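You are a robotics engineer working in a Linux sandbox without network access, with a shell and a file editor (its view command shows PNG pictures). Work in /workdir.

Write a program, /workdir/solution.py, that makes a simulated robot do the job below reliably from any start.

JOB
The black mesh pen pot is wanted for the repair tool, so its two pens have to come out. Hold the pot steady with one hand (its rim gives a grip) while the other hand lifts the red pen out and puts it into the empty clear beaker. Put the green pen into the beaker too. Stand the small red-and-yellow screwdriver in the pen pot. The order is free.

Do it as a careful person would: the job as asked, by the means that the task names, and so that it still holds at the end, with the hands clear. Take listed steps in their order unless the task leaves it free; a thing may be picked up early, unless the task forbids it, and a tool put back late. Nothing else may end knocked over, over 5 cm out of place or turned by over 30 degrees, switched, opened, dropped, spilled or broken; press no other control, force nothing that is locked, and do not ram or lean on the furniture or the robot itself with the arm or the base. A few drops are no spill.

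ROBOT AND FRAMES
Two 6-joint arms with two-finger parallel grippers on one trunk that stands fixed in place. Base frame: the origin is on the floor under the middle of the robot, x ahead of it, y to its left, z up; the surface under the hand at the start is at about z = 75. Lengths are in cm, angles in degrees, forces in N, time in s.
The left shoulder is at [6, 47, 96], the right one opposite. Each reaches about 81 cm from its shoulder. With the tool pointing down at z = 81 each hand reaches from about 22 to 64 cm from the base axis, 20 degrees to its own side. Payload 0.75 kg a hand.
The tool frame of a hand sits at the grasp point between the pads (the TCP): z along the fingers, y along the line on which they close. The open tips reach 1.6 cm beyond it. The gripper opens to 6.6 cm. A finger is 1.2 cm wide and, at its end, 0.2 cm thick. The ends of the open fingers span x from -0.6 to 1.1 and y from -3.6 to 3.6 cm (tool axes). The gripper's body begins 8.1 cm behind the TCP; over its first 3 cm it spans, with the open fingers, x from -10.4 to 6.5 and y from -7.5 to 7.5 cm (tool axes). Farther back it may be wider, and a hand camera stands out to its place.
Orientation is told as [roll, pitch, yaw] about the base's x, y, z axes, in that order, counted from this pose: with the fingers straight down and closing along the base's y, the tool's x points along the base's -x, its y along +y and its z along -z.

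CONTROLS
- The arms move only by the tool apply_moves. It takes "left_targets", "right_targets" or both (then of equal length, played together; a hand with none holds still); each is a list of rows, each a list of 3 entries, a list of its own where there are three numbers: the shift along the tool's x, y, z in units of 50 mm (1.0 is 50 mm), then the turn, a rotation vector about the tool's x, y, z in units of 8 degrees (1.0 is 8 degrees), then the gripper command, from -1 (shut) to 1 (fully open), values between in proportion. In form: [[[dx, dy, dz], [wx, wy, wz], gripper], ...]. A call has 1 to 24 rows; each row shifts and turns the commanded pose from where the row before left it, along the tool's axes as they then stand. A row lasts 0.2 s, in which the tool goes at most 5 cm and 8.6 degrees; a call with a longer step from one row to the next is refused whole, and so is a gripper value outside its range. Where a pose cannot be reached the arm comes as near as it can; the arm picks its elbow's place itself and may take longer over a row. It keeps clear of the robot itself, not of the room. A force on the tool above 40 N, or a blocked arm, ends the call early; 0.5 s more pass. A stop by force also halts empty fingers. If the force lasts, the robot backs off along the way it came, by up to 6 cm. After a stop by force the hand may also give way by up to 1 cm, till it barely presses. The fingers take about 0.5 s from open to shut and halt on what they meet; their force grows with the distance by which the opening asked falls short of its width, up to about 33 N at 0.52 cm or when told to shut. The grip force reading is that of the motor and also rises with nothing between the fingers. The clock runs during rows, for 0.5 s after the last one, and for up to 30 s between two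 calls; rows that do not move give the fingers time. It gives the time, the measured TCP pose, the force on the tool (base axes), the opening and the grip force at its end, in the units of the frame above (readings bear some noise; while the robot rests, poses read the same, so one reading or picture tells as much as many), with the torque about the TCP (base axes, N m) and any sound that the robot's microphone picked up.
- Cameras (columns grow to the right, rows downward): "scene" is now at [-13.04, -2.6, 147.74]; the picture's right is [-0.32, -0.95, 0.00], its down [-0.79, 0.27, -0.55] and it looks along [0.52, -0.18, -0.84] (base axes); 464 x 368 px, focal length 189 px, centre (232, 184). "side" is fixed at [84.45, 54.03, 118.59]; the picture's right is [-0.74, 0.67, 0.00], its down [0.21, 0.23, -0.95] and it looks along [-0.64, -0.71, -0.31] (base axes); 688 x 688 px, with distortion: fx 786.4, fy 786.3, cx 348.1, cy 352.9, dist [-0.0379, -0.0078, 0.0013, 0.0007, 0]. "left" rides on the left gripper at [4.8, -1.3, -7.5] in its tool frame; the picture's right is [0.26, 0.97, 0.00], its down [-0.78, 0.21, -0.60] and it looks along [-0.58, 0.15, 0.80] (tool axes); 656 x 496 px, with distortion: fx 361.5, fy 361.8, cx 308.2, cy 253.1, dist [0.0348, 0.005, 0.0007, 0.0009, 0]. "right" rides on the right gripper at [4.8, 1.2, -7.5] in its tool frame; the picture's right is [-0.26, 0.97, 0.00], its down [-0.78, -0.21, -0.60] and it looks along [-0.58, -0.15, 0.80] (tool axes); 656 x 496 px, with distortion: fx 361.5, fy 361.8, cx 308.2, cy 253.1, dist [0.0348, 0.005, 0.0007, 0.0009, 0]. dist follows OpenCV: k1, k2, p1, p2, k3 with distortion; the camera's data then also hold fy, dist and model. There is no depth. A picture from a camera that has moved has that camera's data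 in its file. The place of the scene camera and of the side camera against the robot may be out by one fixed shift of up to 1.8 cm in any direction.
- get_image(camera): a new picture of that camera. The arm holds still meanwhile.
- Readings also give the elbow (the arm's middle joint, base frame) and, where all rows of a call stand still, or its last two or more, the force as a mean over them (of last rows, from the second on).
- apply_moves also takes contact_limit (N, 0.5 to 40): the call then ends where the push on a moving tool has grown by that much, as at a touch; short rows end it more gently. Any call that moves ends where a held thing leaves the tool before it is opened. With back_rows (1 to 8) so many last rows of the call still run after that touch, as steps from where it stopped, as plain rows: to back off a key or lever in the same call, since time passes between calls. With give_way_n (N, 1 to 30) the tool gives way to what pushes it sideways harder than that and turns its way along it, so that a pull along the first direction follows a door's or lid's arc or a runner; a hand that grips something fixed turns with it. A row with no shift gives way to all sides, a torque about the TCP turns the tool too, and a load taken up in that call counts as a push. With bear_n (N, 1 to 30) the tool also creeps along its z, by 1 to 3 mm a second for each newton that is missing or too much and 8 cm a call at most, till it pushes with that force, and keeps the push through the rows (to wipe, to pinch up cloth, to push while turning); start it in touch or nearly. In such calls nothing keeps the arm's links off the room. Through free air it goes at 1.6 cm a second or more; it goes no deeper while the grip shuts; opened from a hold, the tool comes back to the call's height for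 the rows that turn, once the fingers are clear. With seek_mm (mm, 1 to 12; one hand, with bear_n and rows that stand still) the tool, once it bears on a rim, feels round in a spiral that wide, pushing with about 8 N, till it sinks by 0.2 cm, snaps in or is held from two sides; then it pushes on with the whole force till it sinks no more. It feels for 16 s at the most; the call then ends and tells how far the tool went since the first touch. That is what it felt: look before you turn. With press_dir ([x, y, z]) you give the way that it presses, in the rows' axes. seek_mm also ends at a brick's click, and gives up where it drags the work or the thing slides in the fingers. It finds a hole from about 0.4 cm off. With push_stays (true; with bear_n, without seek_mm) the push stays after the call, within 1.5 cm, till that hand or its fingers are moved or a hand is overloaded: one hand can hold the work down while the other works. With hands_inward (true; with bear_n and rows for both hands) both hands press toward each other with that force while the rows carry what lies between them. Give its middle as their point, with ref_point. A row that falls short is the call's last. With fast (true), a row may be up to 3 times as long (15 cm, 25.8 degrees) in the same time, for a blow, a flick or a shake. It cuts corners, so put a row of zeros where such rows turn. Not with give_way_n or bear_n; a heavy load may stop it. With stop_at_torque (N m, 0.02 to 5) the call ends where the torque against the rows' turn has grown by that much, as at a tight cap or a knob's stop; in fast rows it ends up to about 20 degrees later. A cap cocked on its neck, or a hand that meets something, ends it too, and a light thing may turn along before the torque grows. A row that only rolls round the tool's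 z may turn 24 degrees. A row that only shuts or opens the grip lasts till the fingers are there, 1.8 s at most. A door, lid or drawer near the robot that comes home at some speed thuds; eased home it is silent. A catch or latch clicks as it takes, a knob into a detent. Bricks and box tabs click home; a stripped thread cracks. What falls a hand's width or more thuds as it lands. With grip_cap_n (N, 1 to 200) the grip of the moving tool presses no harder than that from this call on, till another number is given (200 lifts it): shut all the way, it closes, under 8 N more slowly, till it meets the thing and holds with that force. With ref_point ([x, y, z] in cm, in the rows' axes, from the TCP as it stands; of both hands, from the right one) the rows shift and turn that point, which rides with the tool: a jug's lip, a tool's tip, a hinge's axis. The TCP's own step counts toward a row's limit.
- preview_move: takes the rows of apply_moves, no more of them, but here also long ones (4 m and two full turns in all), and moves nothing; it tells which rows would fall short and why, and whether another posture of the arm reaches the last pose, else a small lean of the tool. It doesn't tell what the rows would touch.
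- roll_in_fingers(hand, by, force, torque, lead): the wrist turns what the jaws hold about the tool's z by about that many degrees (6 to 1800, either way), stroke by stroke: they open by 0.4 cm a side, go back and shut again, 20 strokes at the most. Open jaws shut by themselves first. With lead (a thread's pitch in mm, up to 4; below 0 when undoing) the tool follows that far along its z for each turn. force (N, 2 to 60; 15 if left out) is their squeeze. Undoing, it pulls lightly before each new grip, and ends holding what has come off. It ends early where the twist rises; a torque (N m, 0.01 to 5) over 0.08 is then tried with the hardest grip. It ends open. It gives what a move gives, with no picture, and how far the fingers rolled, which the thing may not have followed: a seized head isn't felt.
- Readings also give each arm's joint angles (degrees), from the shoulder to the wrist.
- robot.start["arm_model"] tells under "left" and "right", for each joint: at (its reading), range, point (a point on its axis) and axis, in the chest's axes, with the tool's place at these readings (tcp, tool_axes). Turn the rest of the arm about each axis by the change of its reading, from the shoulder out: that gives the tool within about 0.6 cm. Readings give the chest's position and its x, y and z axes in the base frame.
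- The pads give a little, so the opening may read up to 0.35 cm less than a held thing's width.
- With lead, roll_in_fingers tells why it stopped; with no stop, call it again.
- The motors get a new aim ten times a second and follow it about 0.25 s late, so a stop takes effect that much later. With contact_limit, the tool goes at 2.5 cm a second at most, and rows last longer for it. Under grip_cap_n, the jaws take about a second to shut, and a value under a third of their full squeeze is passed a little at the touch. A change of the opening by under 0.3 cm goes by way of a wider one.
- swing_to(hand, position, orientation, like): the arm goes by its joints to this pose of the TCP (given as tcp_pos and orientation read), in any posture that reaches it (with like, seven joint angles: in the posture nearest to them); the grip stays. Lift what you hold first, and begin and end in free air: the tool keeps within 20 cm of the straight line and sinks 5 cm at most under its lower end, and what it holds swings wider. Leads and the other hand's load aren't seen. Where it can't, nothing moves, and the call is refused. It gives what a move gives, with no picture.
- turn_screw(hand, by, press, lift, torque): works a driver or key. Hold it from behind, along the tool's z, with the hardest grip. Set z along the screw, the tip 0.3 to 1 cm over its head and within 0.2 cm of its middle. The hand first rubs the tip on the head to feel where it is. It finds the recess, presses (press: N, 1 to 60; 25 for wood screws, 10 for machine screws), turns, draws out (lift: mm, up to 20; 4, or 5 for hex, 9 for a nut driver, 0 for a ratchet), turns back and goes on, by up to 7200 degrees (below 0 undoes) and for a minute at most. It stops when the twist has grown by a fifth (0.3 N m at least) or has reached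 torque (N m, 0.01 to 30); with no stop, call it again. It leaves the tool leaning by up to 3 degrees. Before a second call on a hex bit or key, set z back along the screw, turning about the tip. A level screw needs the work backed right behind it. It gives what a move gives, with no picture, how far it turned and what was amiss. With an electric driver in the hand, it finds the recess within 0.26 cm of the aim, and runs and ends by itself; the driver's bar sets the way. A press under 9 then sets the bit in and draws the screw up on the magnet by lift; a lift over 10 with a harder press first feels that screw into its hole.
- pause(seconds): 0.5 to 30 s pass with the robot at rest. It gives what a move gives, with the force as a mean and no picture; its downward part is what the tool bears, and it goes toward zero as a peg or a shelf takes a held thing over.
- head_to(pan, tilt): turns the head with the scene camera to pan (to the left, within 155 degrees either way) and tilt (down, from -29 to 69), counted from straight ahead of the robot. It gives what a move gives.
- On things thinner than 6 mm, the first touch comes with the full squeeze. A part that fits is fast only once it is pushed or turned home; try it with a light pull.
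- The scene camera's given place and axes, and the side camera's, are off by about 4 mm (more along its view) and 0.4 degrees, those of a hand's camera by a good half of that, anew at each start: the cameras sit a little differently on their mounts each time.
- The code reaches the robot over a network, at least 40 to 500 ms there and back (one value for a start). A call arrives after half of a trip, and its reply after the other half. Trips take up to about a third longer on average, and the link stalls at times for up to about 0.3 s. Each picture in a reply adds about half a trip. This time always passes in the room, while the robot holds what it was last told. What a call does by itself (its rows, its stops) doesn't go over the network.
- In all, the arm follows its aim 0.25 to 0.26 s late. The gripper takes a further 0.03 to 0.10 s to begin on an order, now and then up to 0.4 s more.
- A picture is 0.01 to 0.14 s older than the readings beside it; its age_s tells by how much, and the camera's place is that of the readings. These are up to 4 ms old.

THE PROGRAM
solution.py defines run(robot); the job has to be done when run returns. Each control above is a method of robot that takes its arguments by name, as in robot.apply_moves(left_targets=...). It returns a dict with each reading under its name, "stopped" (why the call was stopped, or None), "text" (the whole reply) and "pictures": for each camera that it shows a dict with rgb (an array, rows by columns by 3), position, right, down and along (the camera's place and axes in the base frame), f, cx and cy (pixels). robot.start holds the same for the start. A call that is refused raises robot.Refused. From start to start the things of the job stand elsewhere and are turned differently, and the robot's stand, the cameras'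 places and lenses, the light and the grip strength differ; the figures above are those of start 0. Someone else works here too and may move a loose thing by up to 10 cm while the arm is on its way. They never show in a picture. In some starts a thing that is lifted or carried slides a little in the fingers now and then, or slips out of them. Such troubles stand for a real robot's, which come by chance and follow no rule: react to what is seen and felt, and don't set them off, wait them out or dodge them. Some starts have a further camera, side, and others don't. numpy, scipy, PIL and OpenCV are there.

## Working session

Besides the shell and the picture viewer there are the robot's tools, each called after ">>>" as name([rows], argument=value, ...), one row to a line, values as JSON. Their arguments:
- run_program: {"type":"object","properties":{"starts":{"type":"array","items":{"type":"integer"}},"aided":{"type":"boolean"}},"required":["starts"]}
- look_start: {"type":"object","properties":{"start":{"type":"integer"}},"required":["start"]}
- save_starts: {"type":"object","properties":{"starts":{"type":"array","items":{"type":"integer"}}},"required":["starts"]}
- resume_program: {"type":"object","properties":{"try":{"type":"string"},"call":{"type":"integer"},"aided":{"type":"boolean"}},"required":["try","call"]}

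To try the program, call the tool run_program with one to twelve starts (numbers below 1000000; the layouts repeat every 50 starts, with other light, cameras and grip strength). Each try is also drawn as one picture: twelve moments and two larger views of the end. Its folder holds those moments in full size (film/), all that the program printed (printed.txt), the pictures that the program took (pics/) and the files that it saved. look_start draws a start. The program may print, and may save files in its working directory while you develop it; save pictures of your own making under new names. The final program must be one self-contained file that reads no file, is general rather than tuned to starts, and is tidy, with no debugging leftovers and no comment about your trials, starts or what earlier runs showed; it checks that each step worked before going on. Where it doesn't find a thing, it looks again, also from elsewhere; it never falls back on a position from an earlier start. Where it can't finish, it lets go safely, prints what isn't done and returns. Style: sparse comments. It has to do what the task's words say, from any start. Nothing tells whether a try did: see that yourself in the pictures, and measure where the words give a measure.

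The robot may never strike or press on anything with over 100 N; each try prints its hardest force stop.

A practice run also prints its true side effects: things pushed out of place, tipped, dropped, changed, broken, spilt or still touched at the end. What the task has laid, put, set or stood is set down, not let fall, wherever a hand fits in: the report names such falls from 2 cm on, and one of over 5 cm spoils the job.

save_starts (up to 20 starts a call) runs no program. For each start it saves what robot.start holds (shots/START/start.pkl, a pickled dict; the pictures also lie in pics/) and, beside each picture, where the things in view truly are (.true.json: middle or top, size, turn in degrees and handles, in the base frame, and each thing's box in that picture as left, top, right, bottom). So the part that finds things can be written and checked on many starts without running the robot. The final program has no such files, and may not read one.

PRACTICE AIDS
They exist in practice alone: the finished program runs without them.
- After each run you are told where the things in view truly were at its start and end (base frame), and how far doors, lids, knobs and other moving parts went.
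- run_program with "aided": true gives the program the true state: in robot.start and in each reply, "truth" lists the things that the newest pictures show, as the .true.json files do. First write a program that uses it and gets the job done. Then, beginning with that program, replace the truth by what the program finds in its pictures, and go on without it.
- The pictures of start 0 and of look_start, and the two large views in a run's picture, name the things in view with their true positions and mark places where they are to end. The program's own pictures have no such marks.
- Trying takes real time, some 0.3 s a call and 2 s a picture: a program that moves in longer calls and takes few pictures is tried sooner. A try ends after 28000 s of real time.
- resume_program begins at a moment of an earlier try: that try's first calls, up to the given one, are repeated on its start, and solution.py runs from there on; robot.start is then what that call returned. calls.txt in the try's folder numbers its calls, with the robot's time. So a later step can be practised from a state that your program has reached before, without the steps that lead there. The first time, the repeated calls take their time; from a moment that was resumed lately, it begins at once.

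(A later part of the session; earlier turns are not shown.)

```bash
cd /workdir; cat src/g_plan.py; cat dev/build.py; cat dev/sol_pen.py; cat dev/x_pen.py
```

```text
# ---------------------------------------------------------------- planning

RIM_GAP, PEN_GAP, TABLE_GAP, LOOK_GAP = 2.6, 1.6, 2.2, 4.6
# The fingertips meet the table when they seem this far above a lying rod's underside.
# The screwdriver seems lower still where the camera looks straight down on it.
TOUCH, TOUCH_FROM_ABOVE = 0.27, 0.5
# By the pivot in degrees: a cost for how badly the hand's camera sees a held rod and its goal.
BLINDNESS = (-50, -22, 0, 8, 25, 55), (2.8, 4.5, 0.7, 0, 0, 1)


class Plans:
    """Candidate poses, as arrays with one entry for each; indexing selects among them."""

    def __init__(self, **fields):
        vars(self).update(fields)

    def __getitem__(self, index):
        return Plans(**{name: values[index] for name, values in vars(self).items()})

    def best(self, count):
        """Cheap but varied ones: each is marked down for the cheaper ones that are turned alike."""
        plans = self[np.isfinite(self.cost)]
        cells = np.round(2.5 * plans.R[..., ::2]).reshape(-1, 6) @ 7 ** np.arange(6)
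        order = np.lexsort((plans.cost, cells))
        rank = np.arange(len(order)) - np.searchsorted(cells[order], cells[order])
        return plans[order[np.argsort(plans.cost[order] + 200 / count * rank)[:count]]]

    def least(self):
        return self.cost.min(initial=np.inf)

    def first(self, purpose):
        if self.least() == np.inf:
            raise NoRoom(f"no free pose {purpose}")
        return self[np.argmin(self.cost)]


def penalty(value, poor, wanted):
    """A cost that rises from 0 at the wanted value through 1 at the poor one."""
    return (shortfall(value, wanted) / (wanted - poor)) ** 2


def barrier(value, least, wanted):
    return np.where(value > least, penalty(value, least, wanted), np.inf)


class Bench:
    """What is known of the things and the arms, and the poses that it leaves free."""

    def __init__(self, robot):
        self.robot = robot
        self.left, self.right = Arm(robot, "left"), Arm(robot, "right")
        self.left.other, self.right.other = self.right, self.left
        self.vessels = self.pot, self.beaker = pen_pot(), beaker()
        self.pens, self.driver = [pen("red pen", RED), pen("green pen", GREEN)], screwdriver()
        self.red, self.rods = self.pens[0], self.pens + [self.driver]
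        self.unconfirmed = set()
        self.holder = None

    def contents(self, vessel):
        return [rod for rod in self.rods if rod.place is vessel]

    @staticmethod
    def padded(arm, q, gap=None):
        """The arm's spheres, grown by what its unknown tilt may add."""
        centres, radii = arm.spheres(q, gap)
        lever = norm(centres - arm.forward(q)[0][..., None, :], axis=-1)
        return centres, radii + np.minimum(0.06 * lever, 1)

    def room(self, arm, q, gap=None, close=False, alone=False):
        """Clearance at postures; with `close` the fingers and load may come near the work."""
        centres, radii = self.padded(arm, q, gap)
        x, y, z = np.moveaxis(centres, -1, 0)
        free = np.minimum(z - TABLE, outside(CLUTTER_FRONT - x, z - CLUTTER_TOP))
        for vessel in self.vessels:
            if vessel.foot is None:
                free = np.minimum(free, outside(STAND_FRONT - x, z - TABLE - 14))
                continue
            aside = norm(centres[..., :2] - vessel.foot[:2], axis=-1) - vessel.radius
            above = z - vessel.foot[2] - vessel.height
            berth = 0 if close else 1
            free = np.minimum(free, outside(aside - berth, above - 2 * berth))
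            for top in (rod.spheres()[-4:] for rod in self.contents(vessel)):
                free = np.minimum(free, (distances(centres, top[:, :3]) - top[:, 3]).min(-1))
        if close:
            free[..., FINGERS_AND_LOAD] = np.inf
        free = np.minimum.reduce([free, outside(x - STAND_FRONT, z - STAND_TOP),
                                  outside(CORNER_X - x, CORNER_Y - y), BACK - x])
        if not alone:
            others, sizes = self.padded(arm.other, arm.other.q)
            free = np.minimum(free, (distances(centres, others) - sizes).min(-1))
        own = distances(centres[..., HOUSING, :], centres[..., FOREARM, :]).min((-1, -2)) - 5
        return np.minimum((free - radii).min(-1), own)

    def route(self, arm, goal, gap):
        """Corners of a free way in joint space to a posture."""
        t = np.linspace(0, 1, 17)[1:, None]
        ends = np.array([arm.q, goal])
        given = self.room(arm, ends, gap)
        for count, scatter in ((1, 0), (50, 0.15), (120, 0.3), (200, 0.5)):
            share = RNG.uniform(0.15, 0.85, (count, 1))
            detour = scatter * RNG.normal(size=(count, 6)) / EFFORT ** 0.5
            via = arm.q + share * (goal - arm.q) + detour
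            paths = np.concatenate([arm.q + t * (via[:, None] - arm.q),
                                    via[:, None] + t * (goal - via[:, None])], 1)
            away = distances(arm.forward(paths)[0], arm.forward(ends)[0])
            wanted = np.minimum((given - 0.3 + 0.2 * away).min(-1), 2.0)
            fine = (self.room(arm, paths, gap) > wanted).all(1) & (arm.leeway(via) > -3 * DEG)
            if fine.any():
                length = norm((via[:, None] - ends) * EFFORT, axis=-1).sum(1)
                return [via[np.argmin(np.where(fine, length, np.inf))], goal]
        raise NoRoom(f"no free way for the {arm.name} arm")

    def rate(self, arm, plans, gap, alone=False):
        """Add the arm's share to the costs: at the entry, the pose itself and along the exit."""
        stations = [plans.entry] + [share * plans.exit for share in np.linspace(0, 1, 5)]
        plans.q = arm.solve(plans.p[:, None] + np.stack(stations, 1), plans.R[:, None])
        plans.cost = (plans.cost + 2 * barrier(arm.leeway(plans.q).min(1), 0, 15 * DEG)
                      + 4 * penalty(plans.q[:, :2, 2].min(1) - arm.crook, 22 * DEG, 36 * DEG)
                      + barrier(-np.ptp(plans.q, axis=1).max(1), -70 * DEG, -30 * DEG)
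                      + 0.3 * norm((plans.q[:, 0] - arm.q) * EFFORT, axis=1))
        plans = plans.best(1500)
        plans.cost += 4 * barrier(self.room(arm, plans.q, gap, True, alone).min(1), 0, 2.2)
        return plans

    @staticmethod
    def eye_cost(arm, p, R, point):
        """A cost for the other arm's standing between a hand's camera and a point."""
        eye = (p + R @ arm.eye)[:, None]
        line = point + np.linspace(0.2, 0.9, 8)[:, None] * (eye - point)
        centres, radii = arm.other.spheres(arm.other.q)
        return 0.5 * shortfall((distances(line, centres) - radii).min((1, 2)), 2.5)

    def view_pose(self, arm, point, distance, leans, near=None, shunned=()):
        """A posture from which the point shows above the fingers, off the shunned directions."""
        n = 3000
        back = heading(azimuths(n), RNG.uniform(*leans, n) * DEG)
        row = -0.48 if arm.load else -0.3
        sight = np.c_[RNG.uniform(-0.1, 0.1, n), np.full(n, row), np.ones(n)] @ arm.sight
        R = frame(-back, RNG.normal(size=(n, 3))) @ inverse(frame(sight, [1, 0, 0]))
        extra = RNG.exponential(0.2, n)
        p = point + back * distance * (1 + extra[:, None]) - R @ arm.eye
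        q = arm.solve(p, R)
        cost = (2 * extra + barrier(arm.leeway(q), 0, 10 * DEG) + self.eye_cost(arm, p, R, point)
                + norm((q - (arm.q if near is None else near)) * EFFORT, axis=1))
        for direction in shunned:
            cost += 3 * shortfall(angle_between(back, direction), 38 * DEG)
        plans = Plans(q=q, R=R, cost=cost).best(500)
        plans.cost += barrier(self.room(arm, plans.q, None if arm.load else FULL_GAP), 0.5, 3)
        return plans.first("to look from").q

    def rim_grasps(self, arm):
        n, pot = 700, self.pot
        radial = heading(azimuths(n))
        along = np.cross(UP, radial) * RNG.choice([-1, 1], (n, 1))
        slant = RNG.uniform(38, 60, (n, 1)) * DEG
        z = np.sin(slant) * along - np.cos(slant) * UP
        R = frame(z, np.cross(radial, z) * RNG.choice([-1, 1], (n, 1)))
        depth = 0.45 + 0.9 * np.cos(slant)
        ahead = depth * np.tan(slant) + 0.2 * (R[:, 2, :1] > 0)
        p = pot.foot + 3.62 * radial + (pot.height - depth) * UP + ahead * along - R @ TIP
        entry = 4.5 * unit(UP - z)
        cost = (2 * shortfall(-slant[:, 0], -45 * DEG)
                + 2 * barrier(finger_room(p, R, RIM_GAP, pot.spheres()), -0.3, 0.15))
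        for rod in self.contents(pot):
            clear = finger_room(p + np.array([0, 0.5, 1])[:, None, None] * entry, R, RIM_GAP,
                                rod.spheres(24)[12:]).min(0)
            cost += 2 * barrier(clear, 0.3, 1.5)
        return self.rate(arm, Plans(p=p, R=R, entry=entry, exit=entry, cost=cost), RIM_GAP, True)

    @staticmethod
    def pinches(arm, rod, z):
        """Pinches across a rod; `pivot` is the angle from the tool's z to the rod's foot."""
        closing = np.cross(z, rod.axis) * RNG.choice([-1, 1], (len(z), 1))
        R, s = frame(z, np.cross(closing, z)), RNG.uniform(*rod.grips, len(z))
        p = rod.at(s) - R @ PINCH
        pivot = np.arctan2(-R[..., 0] @ rod.axis, -z @ rod.axis)
        cost = (barrier(-angle_between(z, -UP), -72 * DEG, -30 * DEG)
                + 3 * barrier(-abs(pivot), -105 * DEG, -45 * DEG)
                + np.interp(pivot / DEG, *BLINDNESS)
                + barrier(arm.leeway(arm.solve(p, R)), 0, DEG))
        return Plans(p=p, R=R, s=s, pivot=pivot, cost=cost + 0.5 * shortfall(-s, -10.5))

    def table_grasps(self, arm, rod, alone):
        n, across = 1000, unit(np.cross(UP, rod.axis))
        z = -UP @ rotation(RNG.uniform(-50, 50, (n, 1)) * DEG * across)
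        plans = self.pinches(arm, rod, z)
        lowest = (plans.p + plans.R @ TIP)[:, 2] - 0.5 * abs(plans.R[:, 2, 0])
        touch = np.where((plans.pivot > 0) & (rod is self.driver), TOUCH_FROM_ABOVE, TOUCH)
        under = rod.at(plans.s)[:, 2] - rod.radius(plans.s) + touch
        plans.p += z * ((under - lowest) / z[:, 2])[:, None]
        plans.entry, plans.exit = 5 * unit(UP - z), np.tile(7 * UP, (n, 1))
        walls = np.vstack([vessel.spheres() - [0, 0, depth, 0]
                           for vessel in self.vessels for depth in (3, 5, 7, 9)])
        plans.cost += 6 * barrier(finger_room(plans.p, plans.R, TABLE_GAP, walls), -0.4, 1.2)
        return self.rate(arm, plans, TABLE_GAP, alone)

    def rod_grasps(self, arm, rod, alone=False):
        n, vessel = 40000, rod.place
        if vessel not in self.vessels:
            return self.table_grasps(arm, rod, alone)
        z = -heading(azimuths(n), np.arccos(RNG.uniform(0.33, 1, n)))
        plans = self.pinches(arm, rod, z)
        aside = RNG.uniform(-1, 1, (n, 3)) * [0.3, 0.6, 0] * RNG.choice([0, 1, 1], (n, 1))
        y, steep = plans.R[..., 1], RNG.choice([0, 0.4, 1, 3], (n, 1))
        plans.p += turned(plans.R, aside)
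        plans.entry = 5 * unit(rod.axis + steep * (UP - y * y[:, 2:]))
        feet = np.mean([other.foot for other in self.contents(vessel)], axis=0)
        plans.exit = np.tile(vessel.foot + (vessel.height + 2.5) * UP - feet, (n, 1))
        plans.cost += norm(aside, axis=1) / 2
        sight = turned(inverse(plans.R), vessel.foot + 2 * UP - plans.p - plans.entry) - arm.eye
        _, down, along = arm.sight @ sight.T
        plans.cost += np.minimum(penalty(np.arctan2(down, along), -34 * DEG, -26 * DEG), 4)
        body = rod.at(np.linspace(*rod.grips, 12) + 0.25)
        plans.cost += 4 * barrier(bite(plans.p, plans.R, PEN_GAP, body), 0.1, 0.65)
        rim = vessel.spheres()
        rim = rim[norm(rim[:, :3] - rod.at(11), axis=1) < 4]
        plans = plans[finger_room(plans.p, plans.R, PEN_GAP, rim) > 0].best(n)
        way = plans.p + np.array([0, 0.12, 0.25, 0.45])[:, None, None] * plans.entry
        swept = -bite(way, plans.R, PEN_GAP, rim[:, :3]) - rim[0, 3]
        clear = np.minimum(finger_room(way, plans.R, PEN_GAP, rim), swept)
        plans.cost += 2 * barrier(clear.min(0), -0.05, 0.4)
        ends = TIP + [[x, y * (PEN_GAP / 2 + 0.12), 0] for x in (-0.4, 0, 0.4) for y in (-1, 1)]
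        ends = plans.p[:, None] + ends @ inverse(plans.R)
        for other in self.contents(vessel):
            top = other.spheres(36)[20:]
            over = finger_room(plans.p + plans.entry, plans.R, PEN_GAP, top)
            past = np.cross(other.at(other.length) - ends, unit(plans.entry)[:, None])
            plans.cost += barrier(over, 0.3, 1.5) + 8 * penalty(norm(past, axis=2).min(1), 0, 0.8)
            if other is not rod:
                # A finger that comes down along a neighbour just wedges it aside.
                weight = 0.7 + 8 * angle_between(plans.entry, other.axis)
                beside = finger_room(way, plans.R, PEN_GAP, top).min(0)
                plans.cost += weight * penalty(beside, -1, 0.2)
                plans.cost += 4 * penalty(-bite(way, plans.R, PEN_GAP, top[:, :3]).max(0), 0, 0.65)
        plans = plans.best(1500)
        plans.cost += self.eye_cost(arm, plans.p + plans.entry, plans.R, rod.at(8)) * (not alone)
        plans = self.rate(arm, plans, PEN_GAP, alone)
        # At these pivots the rod shows only between the fingers, which have to open for a look.
        opened = self.room(arm, plans.q[:, 0], LOOK_GAP, True, alone)
        plans.cost += (plans.pivot < 0) * penalty(opened, 0, 1)
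        return plans

    def placings(self, arm, rod, vessel, alone=False):
        """Poses that stand the held rod on the vessel's floor, leaning toward the rim."""
        n = 10000
        foot = disc(n, vessel.bore - rod.radius(0) - 0.4)
        head = disc(n, vessel.bore - rod.girth - 0.4)
        axis = unit(head + vessel.height * UP - foot)
        R = frame(axis, RNG.normal(size=(n, 3))) @ frame(rod.axis, [0, 1, 0]).T
        margin = vessel.bore - np.maximum(norm(foot, axis=1) + rod.radius(0),
                                          norm(head, axis=1) + rod.girth)
        gate = head * RNG.uniform(size=(n, 1))
        entry = (gate + vessel.height * UP - foot) * (1 + 2 / vessel.height)
        cost = (2 * barrier(margin, 0.3, 1.3) + 0.25 * (vessel.bore - dot(head, unit(head - foot)))
                + 1.5 * penalty(vessel.bore - norm(gate, axis=1), 1, 2.8))
        foot += vessel.foot + (FLOOR + 0.5) * UP
        plans = Plans(p=foot - R @ rod.foot, R=R, entry=entry,
                      exit=5 * unit(0.6 * UP - R[..., 2]), cost=cost)
        plans.cost += (barrier(-angle_between(R[..., 2], -UP), -80 * DEG, -35 * DEG)
                       + barrier(arm.leeway(arm.solve(plans.p, R)), 0, DEG))
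        for neighbour in self.contents(vessel):
            lines = foot + np.linspace(0, 14, 20)[:, None, None, None] * [axis, unit(entry)]
            spheres = neighbour.spheres(20)
            clear = (distances(lines, spheres[:, :3]) - spheres[:, 3]).min((0, 1, 3)) - rod.girth
            plans.cost += 5 * barrier(clear, -0.2, 1.2)
            plans.cost += 2 * barrier(finger_room(plans.p, R, rod.free_gap, spheres[12:]), 0, 1)
        plans = plans.best(2500)
        over_rim = finger_room(plans.p, plans.R, rod.free_gap, vessel.spheres())
        plans.cost += 2 * barrier(over_rim, 0, 1)
        return self.rate(arm, plans, rod.free_gap, alone)

    def transfers(self, arm, rod, vessel, alone):
        """Grasps of a rod, rated also by how well it can then be stood in the vessel."""
        plans = self.rod_grasps(arm, rod, alone)
        pivots = np.array([-90, -68, -45, -15, 5, 20, 40, 68, 90]) * DEG
        alone = alone or self.red.place is not self.pot
        costs = [self.placings(arm, rod.carried(pivot), vessel, alone).least() for pivot in pivots]
        plans.cost += 0.7 * np.interp(plans.pivot, pivots, np.minimum(costs, 30))
        return plans

    def holds(self, holder):
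        """Grasps of the pot's rim, rated also by the room that they leave the other hand."""
        worker, plans = holder.other, self.rim_grasps(holder).best(150)
        centres, radii = self.padded(holder, plans.q[:, 1], 0.5)

        def beside(options):
            options = options.best(160)
            others, sizes = self.padded(worker, options.q[:, 1:], PEN_GAP)
            clear = np.reshape([((distances(others, c) - r).min(-1) - sizes).min((1, 2))
                                for c, r in zip(centres, radii)], (len(radii), len(sizes)))
            return (options.cost + 4 * barrier(clear, 0.7, 2.7)).min(1, initial=np.inf)

        placings = self.placings(worker, self.red.carried(25 * DEG), self.beaker, alone=True)
        unheld = placings.least() + 10 * (self.red.place is self.pot)
        plans.cost += 1.3 * np.minimum(beside(placings), unheld)
        takes = np.array([beside(self.rod_grasps(worker, rod, alone=True))
                          for rod in self.pens if rod.place is self.pot])
        plans.cost += takes.min(0) + 0.5 * np.minimum(takes.max(0), 10)
        return plans
import glob
s='\n\n'.join(open(f).read() for f in sorted(glob.glob('/workdir/src/*.py')))
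open('/workdir/solution.py','w').write(s); compile(s,'solution.py','exec'); print(len(s.split('\n')),'lines')
import sys,glob; sys.path.insert(0,'/workdir/dev')
import wrap
def run(robot):
    wrap.go(robot,sorted(glob.glob('/workdir/src/*.py'))+['/workdir/dev/x_pen.py'])
def run(robot):
    import os; os.makedirs('ex',exist_ok=True)
    j=Job(robot); pk=j.pick; N=[0]
    class Done(Exception): pass
    def shot(arm,tag):
        im=robot._r.get_image(camera=arm.name)['pictures'][arm.name]['rgb'][...,::-1]
        cv2.imwrite('ex/%d%s.jpg'%(N[0],tag),(255*(im/255.)**.55).astype(np.uint8))
    def pick(arm,rod,plan):
        N[0]+=1; gr=arm.grip; other=[o for o in j.pens if o is not rod][0]
        def grip(o,**k):
            if o==0:
                def rel(r):
                    P=(r.at(np.linspace(8,13,60))-arm.p)@plan.R-PINCH; return P[np.argmin(norm(P,axis=1))].round(2)
                j.snap(arm); gr(o,**k)
                print(rod.name[0],'c%.1f s%.1f pv%.0f'%(plan.cost,plan.s,plan.pivot/DEG),'e',(arm.p-plan.p)@plan.R,rel(rod),rel(other),'g',arm.gap)
            else: gr(o,**k)
        arm.grip=grip
        try: pk(arm,rod,plan)
        finally: arm.grip=gr
        raise Done
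    ta=j.tell_apart
    def tell(arm,*a): shot(arm.other,'d'); shot(arm,'e'); ta(arm,*a)
    j.pick=pick
    try: j.run()
    except Done: pass
```

```bash
cd /workdir; cat src/f_rod.py; cat src/h_look.py
```

```text
class Rod:
    """A pen or screwdriver, measured from the foot on which it is to stand.

    shape: (distance, radius); bands: (from, to, map that stands out there);
    borders: (distance, side on which the map is higher, map); metal, grips: (from, to).
    """

    def __init__(self, name, shape, bands, borders, metal, grips):
        self.name, self.shape, self.metal, self.grips = name, np.array(shape).T, metal, grips
        self.length, self.girth = shape[-1][0], self.shape[1].max()
        self.bands, self.free_gap = bands, 2 * self.girth + 0.9
        marks = [(s, turn, 0, channel) for a, b, channel in bands for turn in (-90, 90)
                 for s in np.linspace(a, b, int((b - a) / 0.4) + 1)]
        marks += [(s, turn, side, channel) for s, side, channel in borders
                  for turn in (-24, -8, 8, 24)]
        self.marks = np.array(marks).T
        self.foot = self.axis = self.place = None

    def radius(self, s):
        return np.interp(s, *self.shape)

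    def at(self, s):
        return self.foot + np.multiply.outer(s, self.axis)

    def spheres(self, count=12):
        s = np.linspace(0.3, self.length - 0.3, count)
        return np.c_[self.at(s), self.radius(s)]

    def outline(self, view, x, tilt):
        """Edge pixels for the foot at x[:3] and the axis through x[3:]."""
        s, turn, side, channel = self.marks[..., None]
        axis = unit(x[..., None, 3:] - x[..., None, :3])
        centre = x[..., None, :3] + s * axis
        across = unit(np.cross(axis, view.true_eye(tilt) - centre))
        radial = np.cos(turn * DEG) * np.cross(across, axis) + np.sin(turn * DEG) * across
        inward = np.where(side, side * axis, -radial)
        uv, normal = drawn(view, centre + self.radius(s) * radial, inward, tilt)
        return uv, normal, channel[:, 0].astype(int)

    def band(self, view, x, tilt, index=0):
        """For points along a band: whether they are in sight, and whether its colour is there."""
        a, b, channel = self.bands[index]
        axis = unit(x[..., None, 3:] - x[..., None, :3])
        uv = view.pixels(x[..., None, :3] + np.linspace(a, b, 12)[:, None] * axis, tilt)
        return sample(view.free, uv), view.tint(uv, channel)

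    def colour(self, view, x, tilt):
        free, tinted = self.band(view, x, tilt)
        share = dot(free, tinted) / np.maximum(free.sum(-1), 3)
        for index in range(1, len(self.bands)):
            free, tinted = self.band(view, x, tilt, index)
            share *= 1 - 0.7 * np.mean(free * (1 - tinted), axis=-1)
        return share

    def glint(self, view, x, tilt):
        """The share of the metal part that shows streaks along the rod."""
        points = x[:3] + np.linspace(*self.metal, 10)[:, None] * unit(x[3:] - x[:3])
        uv, width = view.pixels(points, tilt), 0.2 * view.scale(points[0])
        along = unit(uv[-1] - uv[0])
        across = along[::-1] * [1, -1]
        probes = uv + np.linspace(-width, width, 9)[:, None, None] * across
        slope = sample(view.slopes(0.5)[DARK], probes)
        streak = np.mean(abs(slope @ across) - abs(slope @ along), axis=0)
        return np.mean(np.clip(streak / 0.08, 0, 1) * sample(view.free, uv))

    def contrast(self, view, guesses, tilt):
        """A rough score of each guess's edges."""
        scale = view.scale(np.median(guesses[:, 3:], axis=0))
        uv, normal, channel = self.outline(view, guesses, tilt)
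        slopes, score = view.slopes(max(0.2 * scale, 1.5), WIRE * scale), 0
        for c in set(channel):
            pick = channel == c
            rise = dot(sample(slopes[c], uv[:, pick]), normal[:, pick])
            score = score + dot(np.tanh(rise / 0.12), sample(view.free, uv[:, pick]))
        return score

    def plausible(self, view, x, others):
        """Low for poses that are seen end on or that pass through other rods."""
        axis = unit(x[..., 3:] - x[..., :3])
        sine = norm(np.cross(axis, unit(view.eye - x[..., :3])), axis=-1)
        s = np.linspace(0.5, 0.85 * self.length, 24)[:, None]
        line = x[..., None, :3] + s * axis[..., None, :]
        weight = np.clip(sine / 0.4, 0.4, 1)
        for other in others:
            apart = distances(line, other.spheres(30)[:26, :3]).min((-1, -2))
            weight = weight * np.clip(apart / 0.75, 0.4, 1)
        return weight

    def fit(self, view, guesses, belief, tilt, others=()):
        """The best fit and its quality; belief(guess) gives a prior's mean and covariance."""
        def outline(x):
            return self.outline(view, x, tilt)

        guesses = guesses[np.argsort(-self.colour(view, guesses, tilt))[:1500]]
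        score = self.contrast(view, guesses, tilt) * self.plausible(view, guesses, others)
        scale = view.scale(np.median(guesses[:, 3:], axis=0))
        grain, fits = np.clip(scale / 18, 0.7, 1.6), []
        slopes = view.slopes(grain, WIRE * scale)
        for _ in range(10):
            guess = guesses[np.argmax(score)]
            score = score - 0.15 * score.max() * np.exp(-norm(guesses - guess, axis=1) / 2)
            prior, cov = belief(guess)
            x, _, matched, visible = fit_outline(outline, slopes, view.free, guess, prior, cov,
                                                 grain * np.array([5, 3.5, 2.5, 2.5]), 2.0)
            matched -= 0.5 * (x - prior) @ np.linalg.solve(cov, x - prior)
            matched *= self.colour(view, x, tilt) * self.plausible(view, x, others)
            fits.append((matched * (1 + self.glint(view, x, tilt)), matched / max(visible, 20), x))
        _, quality, x = max(fits, key=lambda fit: fit[0])
        return x, quality

    def fit_standing(self, view, vessel, tilt, others=()):
        """The rod stands on the vessel's floor and leans on its rim."""
        n, level = 8000, min(vessel.height, self.length - 1.2)
        give = 0.12 if self.length > vessel.height + 3 else 0.8

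        def belief(guess):
            along = np.r_[0, 0, 0, unit(np.cross(UP, guess[3:] - vessel.foot))]
            return guess, np.diag([0.6, 0.6, 0.2, give, give, 0.02]) ** 2 + np.outer(along, along)

        foot = disc(n, vessel.bore - self.radius(0) + 0.1) + (FLOOR + 0.1) * UP
        head = heading(azimuths(n)) * (vessel.bore - 1.15 * self.girth) + level * UP
        guesses = np.hstack([vessel.foot + foot, vessel.foot + head])
        return self.fit(view, guesses, belief, tilt, others)

    def fit_lying(self, view, allowed):
        """Guesses start from pixels of the rod's colour whose spots on the table are allowed."""
        a, b, channel = self.bands[0]
        tint = view.maps[channel] - cv2.blur(view.maps[channel], (61, 61))
        rows, columns = np.nonzero((tint > 0.5 * TINT[channel]) * view.free)
        spots = view.spots(np.c_[columns, rows], TABLE + self.radius(self.grips[0]))
        spots = spots[allowed(spots)]
        if not len(spots):
            return None, 0
        cells = np.unique(np.round(spots / 0.3), axis=0) * 0.3
        n = min(60 * len(cells) + 4000, 40000)
        seeds = cells[RNG.integers(len(cells), size=n)] + RNG.uniform(-0.15, 0.15, (n, 3))
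        seeds[:, 2] = spots[0, 2]
        axis = heading(azimuths(n))
        foot = seeds - RNG.triangular(a, (a + b) / 2, b, (n, 1)) * axis
        loose = np.kron(np.ones((2, 2)), np.diag([1, 1, 0.25])) + np.diag([0.5, 0.5, 0.2] * 2)
        return self.fit(view, np.hstack([foot, foot + self.length * axis]),
                        lambda guess: (guess, loose), np.zeros(3))

    def fit_held(self, view, like):
        """Its pose in the tool frame, slid or swung from that of `like`, and its cover there."""
        s = (PINCH - like.foot) @ like.axis
        sigma, fits = [0.3, 0.2, 3 * DEG, 1 * DEG], []
        for spreads in ((1.5, 0.4), (6, 1.5, 0.4)):
            best = np.zeros(4)
            for spread in spreads:
                change = best + spread * RNG.normal(size=(1000, 4)) * RNG.uniform(size=(1000, 4))
                change[:2] = np.zeros(4), best
                slide, aside, swing, skew = (change * sigma).T[..., None]
                axis = about(1, swing[:, 0]) @ like.axis + skew * [0, 1, 0]
                foot = like.at(s) + aside * np.cross(like.axis, [0, 1, 0]) - (s + slide) * axis
                cover = self.cover(view, view.p + foot @ view.R.T, axis @ view.R.T)
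                doubt = np.sum(np.log1p(change[:, ::2] ** 2) + change[:, 1::2] ** 2 / 2, axis=1)
                score = cover - (1.5 + 0.01 * abs(cover)) * (doubt + 2 * (doubt > 0))
                k = np.argmax(score)
                best = change[k]
            fits.append((score[k], np.r_[foot[k], foot[k] + axis[k]], cover[k]))
        return max(fits, key=lambda fit: fit[0])[1:]

    def cover(self, view, foot, axis):
        """The length in pixels over which the bands stand out from both sides, less the rest."""
        across = unit(np.cross(axis, view.eye - foot))[:, None]
        offsets, total = np.array([-0.6, 0, 0.6, -1.8, 1.8])[:, None, None, None] * across, 0
        offsets[:3] += 0.85 * np.cross(across, axis[:, None])
        for a, b, channel in self.bands:
            if channel != DARK:
                s = np.linspace(a - 0.2, b + 0.2, 24)[:, None]
                uv = view.pixels(foot[:, None] + s * axis[:, None] + self.radius(s) * offsets)
                tint = sample(view.maps[channel] - view.levels[channel], uv) / TINT[channel]
                beside = tint[3:].max(0, initial=0)
                tint = np.clip((tint[:3] - beside) / np.maximum(1 - beside, 0.4), 0, 1)
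                vote = np.maximum(2 * tint - 1, -sample(view.free, uv[:3]))
                total = total + dot(vote, norm(np.gradient(uv[:3], axis=2), axis=-1)).mean(0)
        return total

    def cover_near(self, view, shift):
        """The most cover that the rod has about where a shift would have taken it."""
        foot = self.foot + shift + RNG.normal(0, 1.1, (4000, 3))
        return self.cover(view, foot, unit(self.axis + RNG.normal(0, 0.08, foot.shape))).max()

    def carried(self, pivot):
        """A copy of the rod as it would sit in the fingers."""
        rod = copy(self)
        rod.axis = -heading(0, pivot)
        rod.foot = PINCH - self.grips[1] * rod.axis
        return rod

    def put(self, x, place):
        self.foot, self.axis, self.place = x[:3], unit(x[3:] - x[:3]), place


def track(view, rods, tilt, spread):
    """Shift standing rods as one onto their edges; returns the share of those that were seen."""
    def outline(shift):
        parts = [rod.outline(view, x + shift, tilt) for rod, x in zip(rods, ends)]
        return [np.concatenate(part) for part in zip(*parts)]

    ends = [rod.at([0, 11]).ravel() for rod in rods]
    along = np.r_[0, 0, 0, unit(np.cross(UP, ends[0][3:] - rods[0].place.foot))]
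    cov = spread ** 2 * (np.diag([1, 1, 0.5, 0.4, 0.4, 0.1]) ** 2 + np.outer(along, along))
    shifts = RNG.multivariate_normal(np.zeros(6), cov, 800)
    score = sum(rod.contrast(view, x + shifts, tilt) for rod, x in zip(rods, ends))
    start = shifts[np.argmax(score - 0.3 * dot(shifts @ np.linalg.inv(cov), shifts))]
    slopes = view.slopes(1.5, WIRE * view.scale(ends[0][3:]))
    shift, _, matched, visible = fit_outline(outline, slopes, view.free, start, np.zeros(6), cov,
                                             (5, 4, 4), 2.0)
    for rod, x in zip(rods, ends):
        rod.put(x + shift, rod.place)
    return matched / max(visible, 12)


def pen(name, channel):
    return Rod(name, [(0, 0.42), (4, 0.5), (8.7, 0.48), (12.1, 0.42), (12.2, 0.33), (14.2, 0.08)],
               [(0.5, 8.4, channel), (9, 11.9, DARK)], [(0.1, 1, channel), (8.7, -1, channel)],
               (12.4, 13.8), (9.2, 12.2))


def screwdriver():
    shape = [(0, 0.12), (3.75, 0.14), (3.8, 0.33), (4.5, 0.42), (4.6, 0.53), (5.8, 0.65),
             (7.6, 0.65), (8.15, 0.5), (8.8, 0.62), (9.4, 0.66), (10, 0.62), (10.65, 0.52),
             (11.05, 0.68), (11.35, 0.87), (11.65, 0.6)]
    return Rod("screwdriver", shape,
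               [(7.2, 10.45, RED), (4.1, 6.95, YELLOW), (11.35, 11.35, YELLOW)],
               [(3.8, 1, RED), (4.55, -1, RED), (7.07, 1, RED), (10.65, -1, RED)],
               (0.5, 3.5), (9.3, 9.6))
# ---------------------------------------------------------------- looking

ON_TABLE = "table"
TILT_COV = np.eye(3) * (2.3 * DEG) ** 2
# Where the hand cameras are aimed in a search of the bench.
NEAR_SPOTS = [(29, y) for y in (10, -10, 28, -28)] + [(42, y) for y in (15, -15, 35, -35)]
FAR_SPOTS = [(55, -12), (55, 12), (50, -30), (65, -10)]


class Lookout(Bench):
    """Finds the things and keeps track of them."""

    def go(self, arm, q, opening=FULL_GAP, may_displace=True):
        opening = None if arm.load else opening
        try:
            corners = self.route(arm, q, max(arm.gap, opening or 0))
        except NoRoom:
            if not may_displace or self.holder:
                raise
            self.rest(arm.other, may_displace=False)
            corners = self.route(arm, q, max(arm.gap, opening or 0))
        arm.follow(corners, opening)

    def rest(self, arm, may_displace=True):
        waist = -20 * np.sign(arm.shoulder[1])
        q = np.array([waist, -8, 88, 0, 92, waist]) * DEG
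        if norm(q - arm.q) > 5 * DEG:
            self.go(arm, q, arm.opening, may_displace)

    def nearest(self, arms, point):
        """The one of the free arms that is to look at a point; the other makes way."""
        arm = min(arms, key=lambda arm: norm(arm.shoulder - point))
        if len(arms) > 1:
            self.rest(arm.other)
        return arm

    def snap(self, arm):
        picture = self.robot.get_image(camera=arm.name)["pictures"][arm.name]
        return View(picture, arm, arm.other)

    def look_at(self, arm, point, distance, leans, **wishes):
        self.go(arm, self.view_pose(arm, point, distance, leans, **wishes))
        return self.snap(arm)

    def tune(self, arm):
        """Calibrate a hand's camera, over other ground where the fingers do not stand out."""
        picture = self.robot.start["pictures"][arm.name]
        for y in (28, 16, 38, 8):
            if calibrate(arm, picture) > 0.62:
                return
            ground = [29, y * np.sign(arm.shoulder[1]), TABLE]
            picture = self.look_at(arm, ground, 38, (0, 30)).picture
        calibrate(arm, picture)

    def spot_vessel(self, view, arm, vessel, around=None):
        """Fit a vessel where it was seen last, or anywhere in the picture around a point."""
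        guesses = None
        if around is None:
            prior = np.r_[vessel.foot[:2], (TABLE + vessel.foot[2]) / 2, 0.7 * arm.tilt]
            cov = vessel.cov + np.diag([0.5, 0.5, 0.35]) ** 2
        else:
            prior, cov = np.r_[around[:2], TABLE, 0, 0, 0], np.diag([30, 30, 0.45]) ** 2
            grid = np.mgrid[-24:25:3.5, -24:25:3.5].reshape(2, -1).T
            guesses = prior + np.pad(grid, [(0, 0), (0, 4)])
            shown = sample(view.free, view.pixels(guesses[:, :3] + vessel.height * UP)) > 0
            for known in self.vessels:
                if known is not vessel and known.foot is not None:
                    shown &= norm(guesses[:, :3] - known.foot, axis=1) > 6
            guesses = guesses[shown & (guesses[:, 0] > STAND_FRONT)]
            if not len(guesses):
                return False
        x, cov = vessel.fit(view, prior, block_diag(cov, TILT_COV), guesses)
        if vessel.quality < (0.5 if around is None else 0.6):
            return False
        for rod in self.contents(vessel):
            rod.foot = rod.foot + x[:3] - vessel.foot
        vessel.foot, vessel.cov, arm.tilt = x[:3], cov[:3, :3], x[3:]
        return True

    @staticmethod
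    def spot_lying(view, rod, around, within, least=0.53):
        x, quality = rod.fit_lying(view, lambda s: norm(s[:, :2] - around[:2], axis=1) < within)
        rod.place = None
        if quality > least:
            rod.put(x, ON_TABLE)
        return quality if rod.place else 0

    def follow_rod(self, view, arm, rod):
        """Renew the pose of a rod that ought to be about where it was."""
        if rod.place is ON_TABLE:
            ends = rod.at([0, rod.length])
            quality = self.spot_lying(view, rod, rod.at(7), 6, least=0.2)
            if quality < 0.53 and norm(rod.at([0, rod.length]) - ends, axis=1).max() > 2.5:
                rod.put(ends.ravel(), None)
            return rod.place is ON_TABLE
        if not self.spot_vessel(view, arm, rod.place) and rod.place.missing(view, arm.tilt, 45):
            return False
        track(view, self.contents(rod.place), arm.tilt, 0.25)
        return track(view, [rod], arm.tilt, 0.08) > 0.35

    def inspect(self, arm, vessel, lean=60, **wishes):
        """A close picture of a vessel that also renews its place."""
        for _ in range(4):
            mouth = vessel.foot + (vessel.height - (0 if arm.load else 2)) * UP
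            view = self.look_at(arm, mouth, 23 if arm.load else 19, (0, lean), **wishes)
            if self.spot_vessel(view, arm, vessel):
                return view
            if not self.spot_vessel(view, arm, vessel, mouth):
                wishes = {"shunned": [*wishes.get("shunned", []), view.eye - mouth]}
        for rod in self.contents(vessel):
            rod.place = None
        vessel.foot = None
        raise Trouble(f"the {vessel.name} is not where it was")

    def scan(self, arms, spots, level):
        """Yields pictures of spots on the table, each from the nearer free arm."""
        for spot in spots:
            point = np.r_[spot[:2], level]
            arm = self.nearest(arms, point)
            try:
                yield self.look_at(arm, point, 34, (0, 40)), arm, point
            except NoRoom:
                continue

    def find_vessel(self, arms, vessel):
        for view, arm, point in self.scan(arms, NEAR_SPOTS, TABLE + vessel.height):
            if self.spot_vessel(view, arm, vessel, point):
                view = self.look_at(arm, vessel.foot + vessel.height * UP, 22, (0, 50))
                if self.spot_vessel(view, arm, vessel):
                    return
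                vessel.foot = None
        raise NoRoom(f"the {vessel.name} was not found")

    def look_into(self, arm, vessel, rods, least=0.42):
        """Renew the places of those rods that stand in the vessel."""
        shunned, best = [rod.axis for rod in self.contents(vessel)], dict.fromkeys(rods, 0)
        seen = {rod: [rod.axis] for rod in self.contents(vessel) if rod not in self.unconfirmed}
        for lean in (10, 25, 45) if vessel is self.pot else (30, 40, 55):
            view = self.inspect(arm, vessel, lean, shunned=shunned)
            for rod in rods:
                sure = [other for other in rods if other is not rod and best[other] > 0.55]
                x, quality = rod.fit_standing(view, vessel, arm.tilt, sure)
                if rod in seen and quality > least:
                    # A fit that leans another way than before is doubted till it is seen twice.
                    if angle_between(seen[rod], x[3:] - x[:3]).min() > 20 * DEG:
                        quality = least + 0.1 * quality
                    seen[rod].append(x[3:] - x[:3])
                if quality > max(best[rod], least):
                    rod.put(x, vessel)
                    best[rod] = quality
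            if all(quality > least + 0.13 for quality in best.values()):
                return
            shunned.append(view.eye - vessel.foot - 6 * UP)
        for rod in rods:
            rod.place = vessel if best[rod] else None

    def find_rod(self, arms, rod):
        lost = [other for other in self.pens if other.place is None] if rod in self.pens else [rod]
        if rod in self.pens or rod.foot is not None:
            for vessel in self.vessels:
                lost = [other for other in lost if other.place is None]
                self.look_into(self.nearest(arms, vessel.foot), vessel, lost)
                if rod.place:
                    return
        spots = FAR_SPOTS + NEAR_SPOTS
        if rod.foot is not None:
            spots = [rod.foot] + sorted(spots, key=lambda spot: norm(spot - rod.foot[:2]))
        for view, arm, point in self.scan(arms, spots, TABLE):
            if self.spot_lying(view, rod, point, 25, least=0.38):
                if self.spot_lying(self.look_at(arm, rod.at(7), 22, (0, 50)), rod, rod.at(7), 8):
                    return
        raise Trouble(f"the {rod.name} was not found")
```

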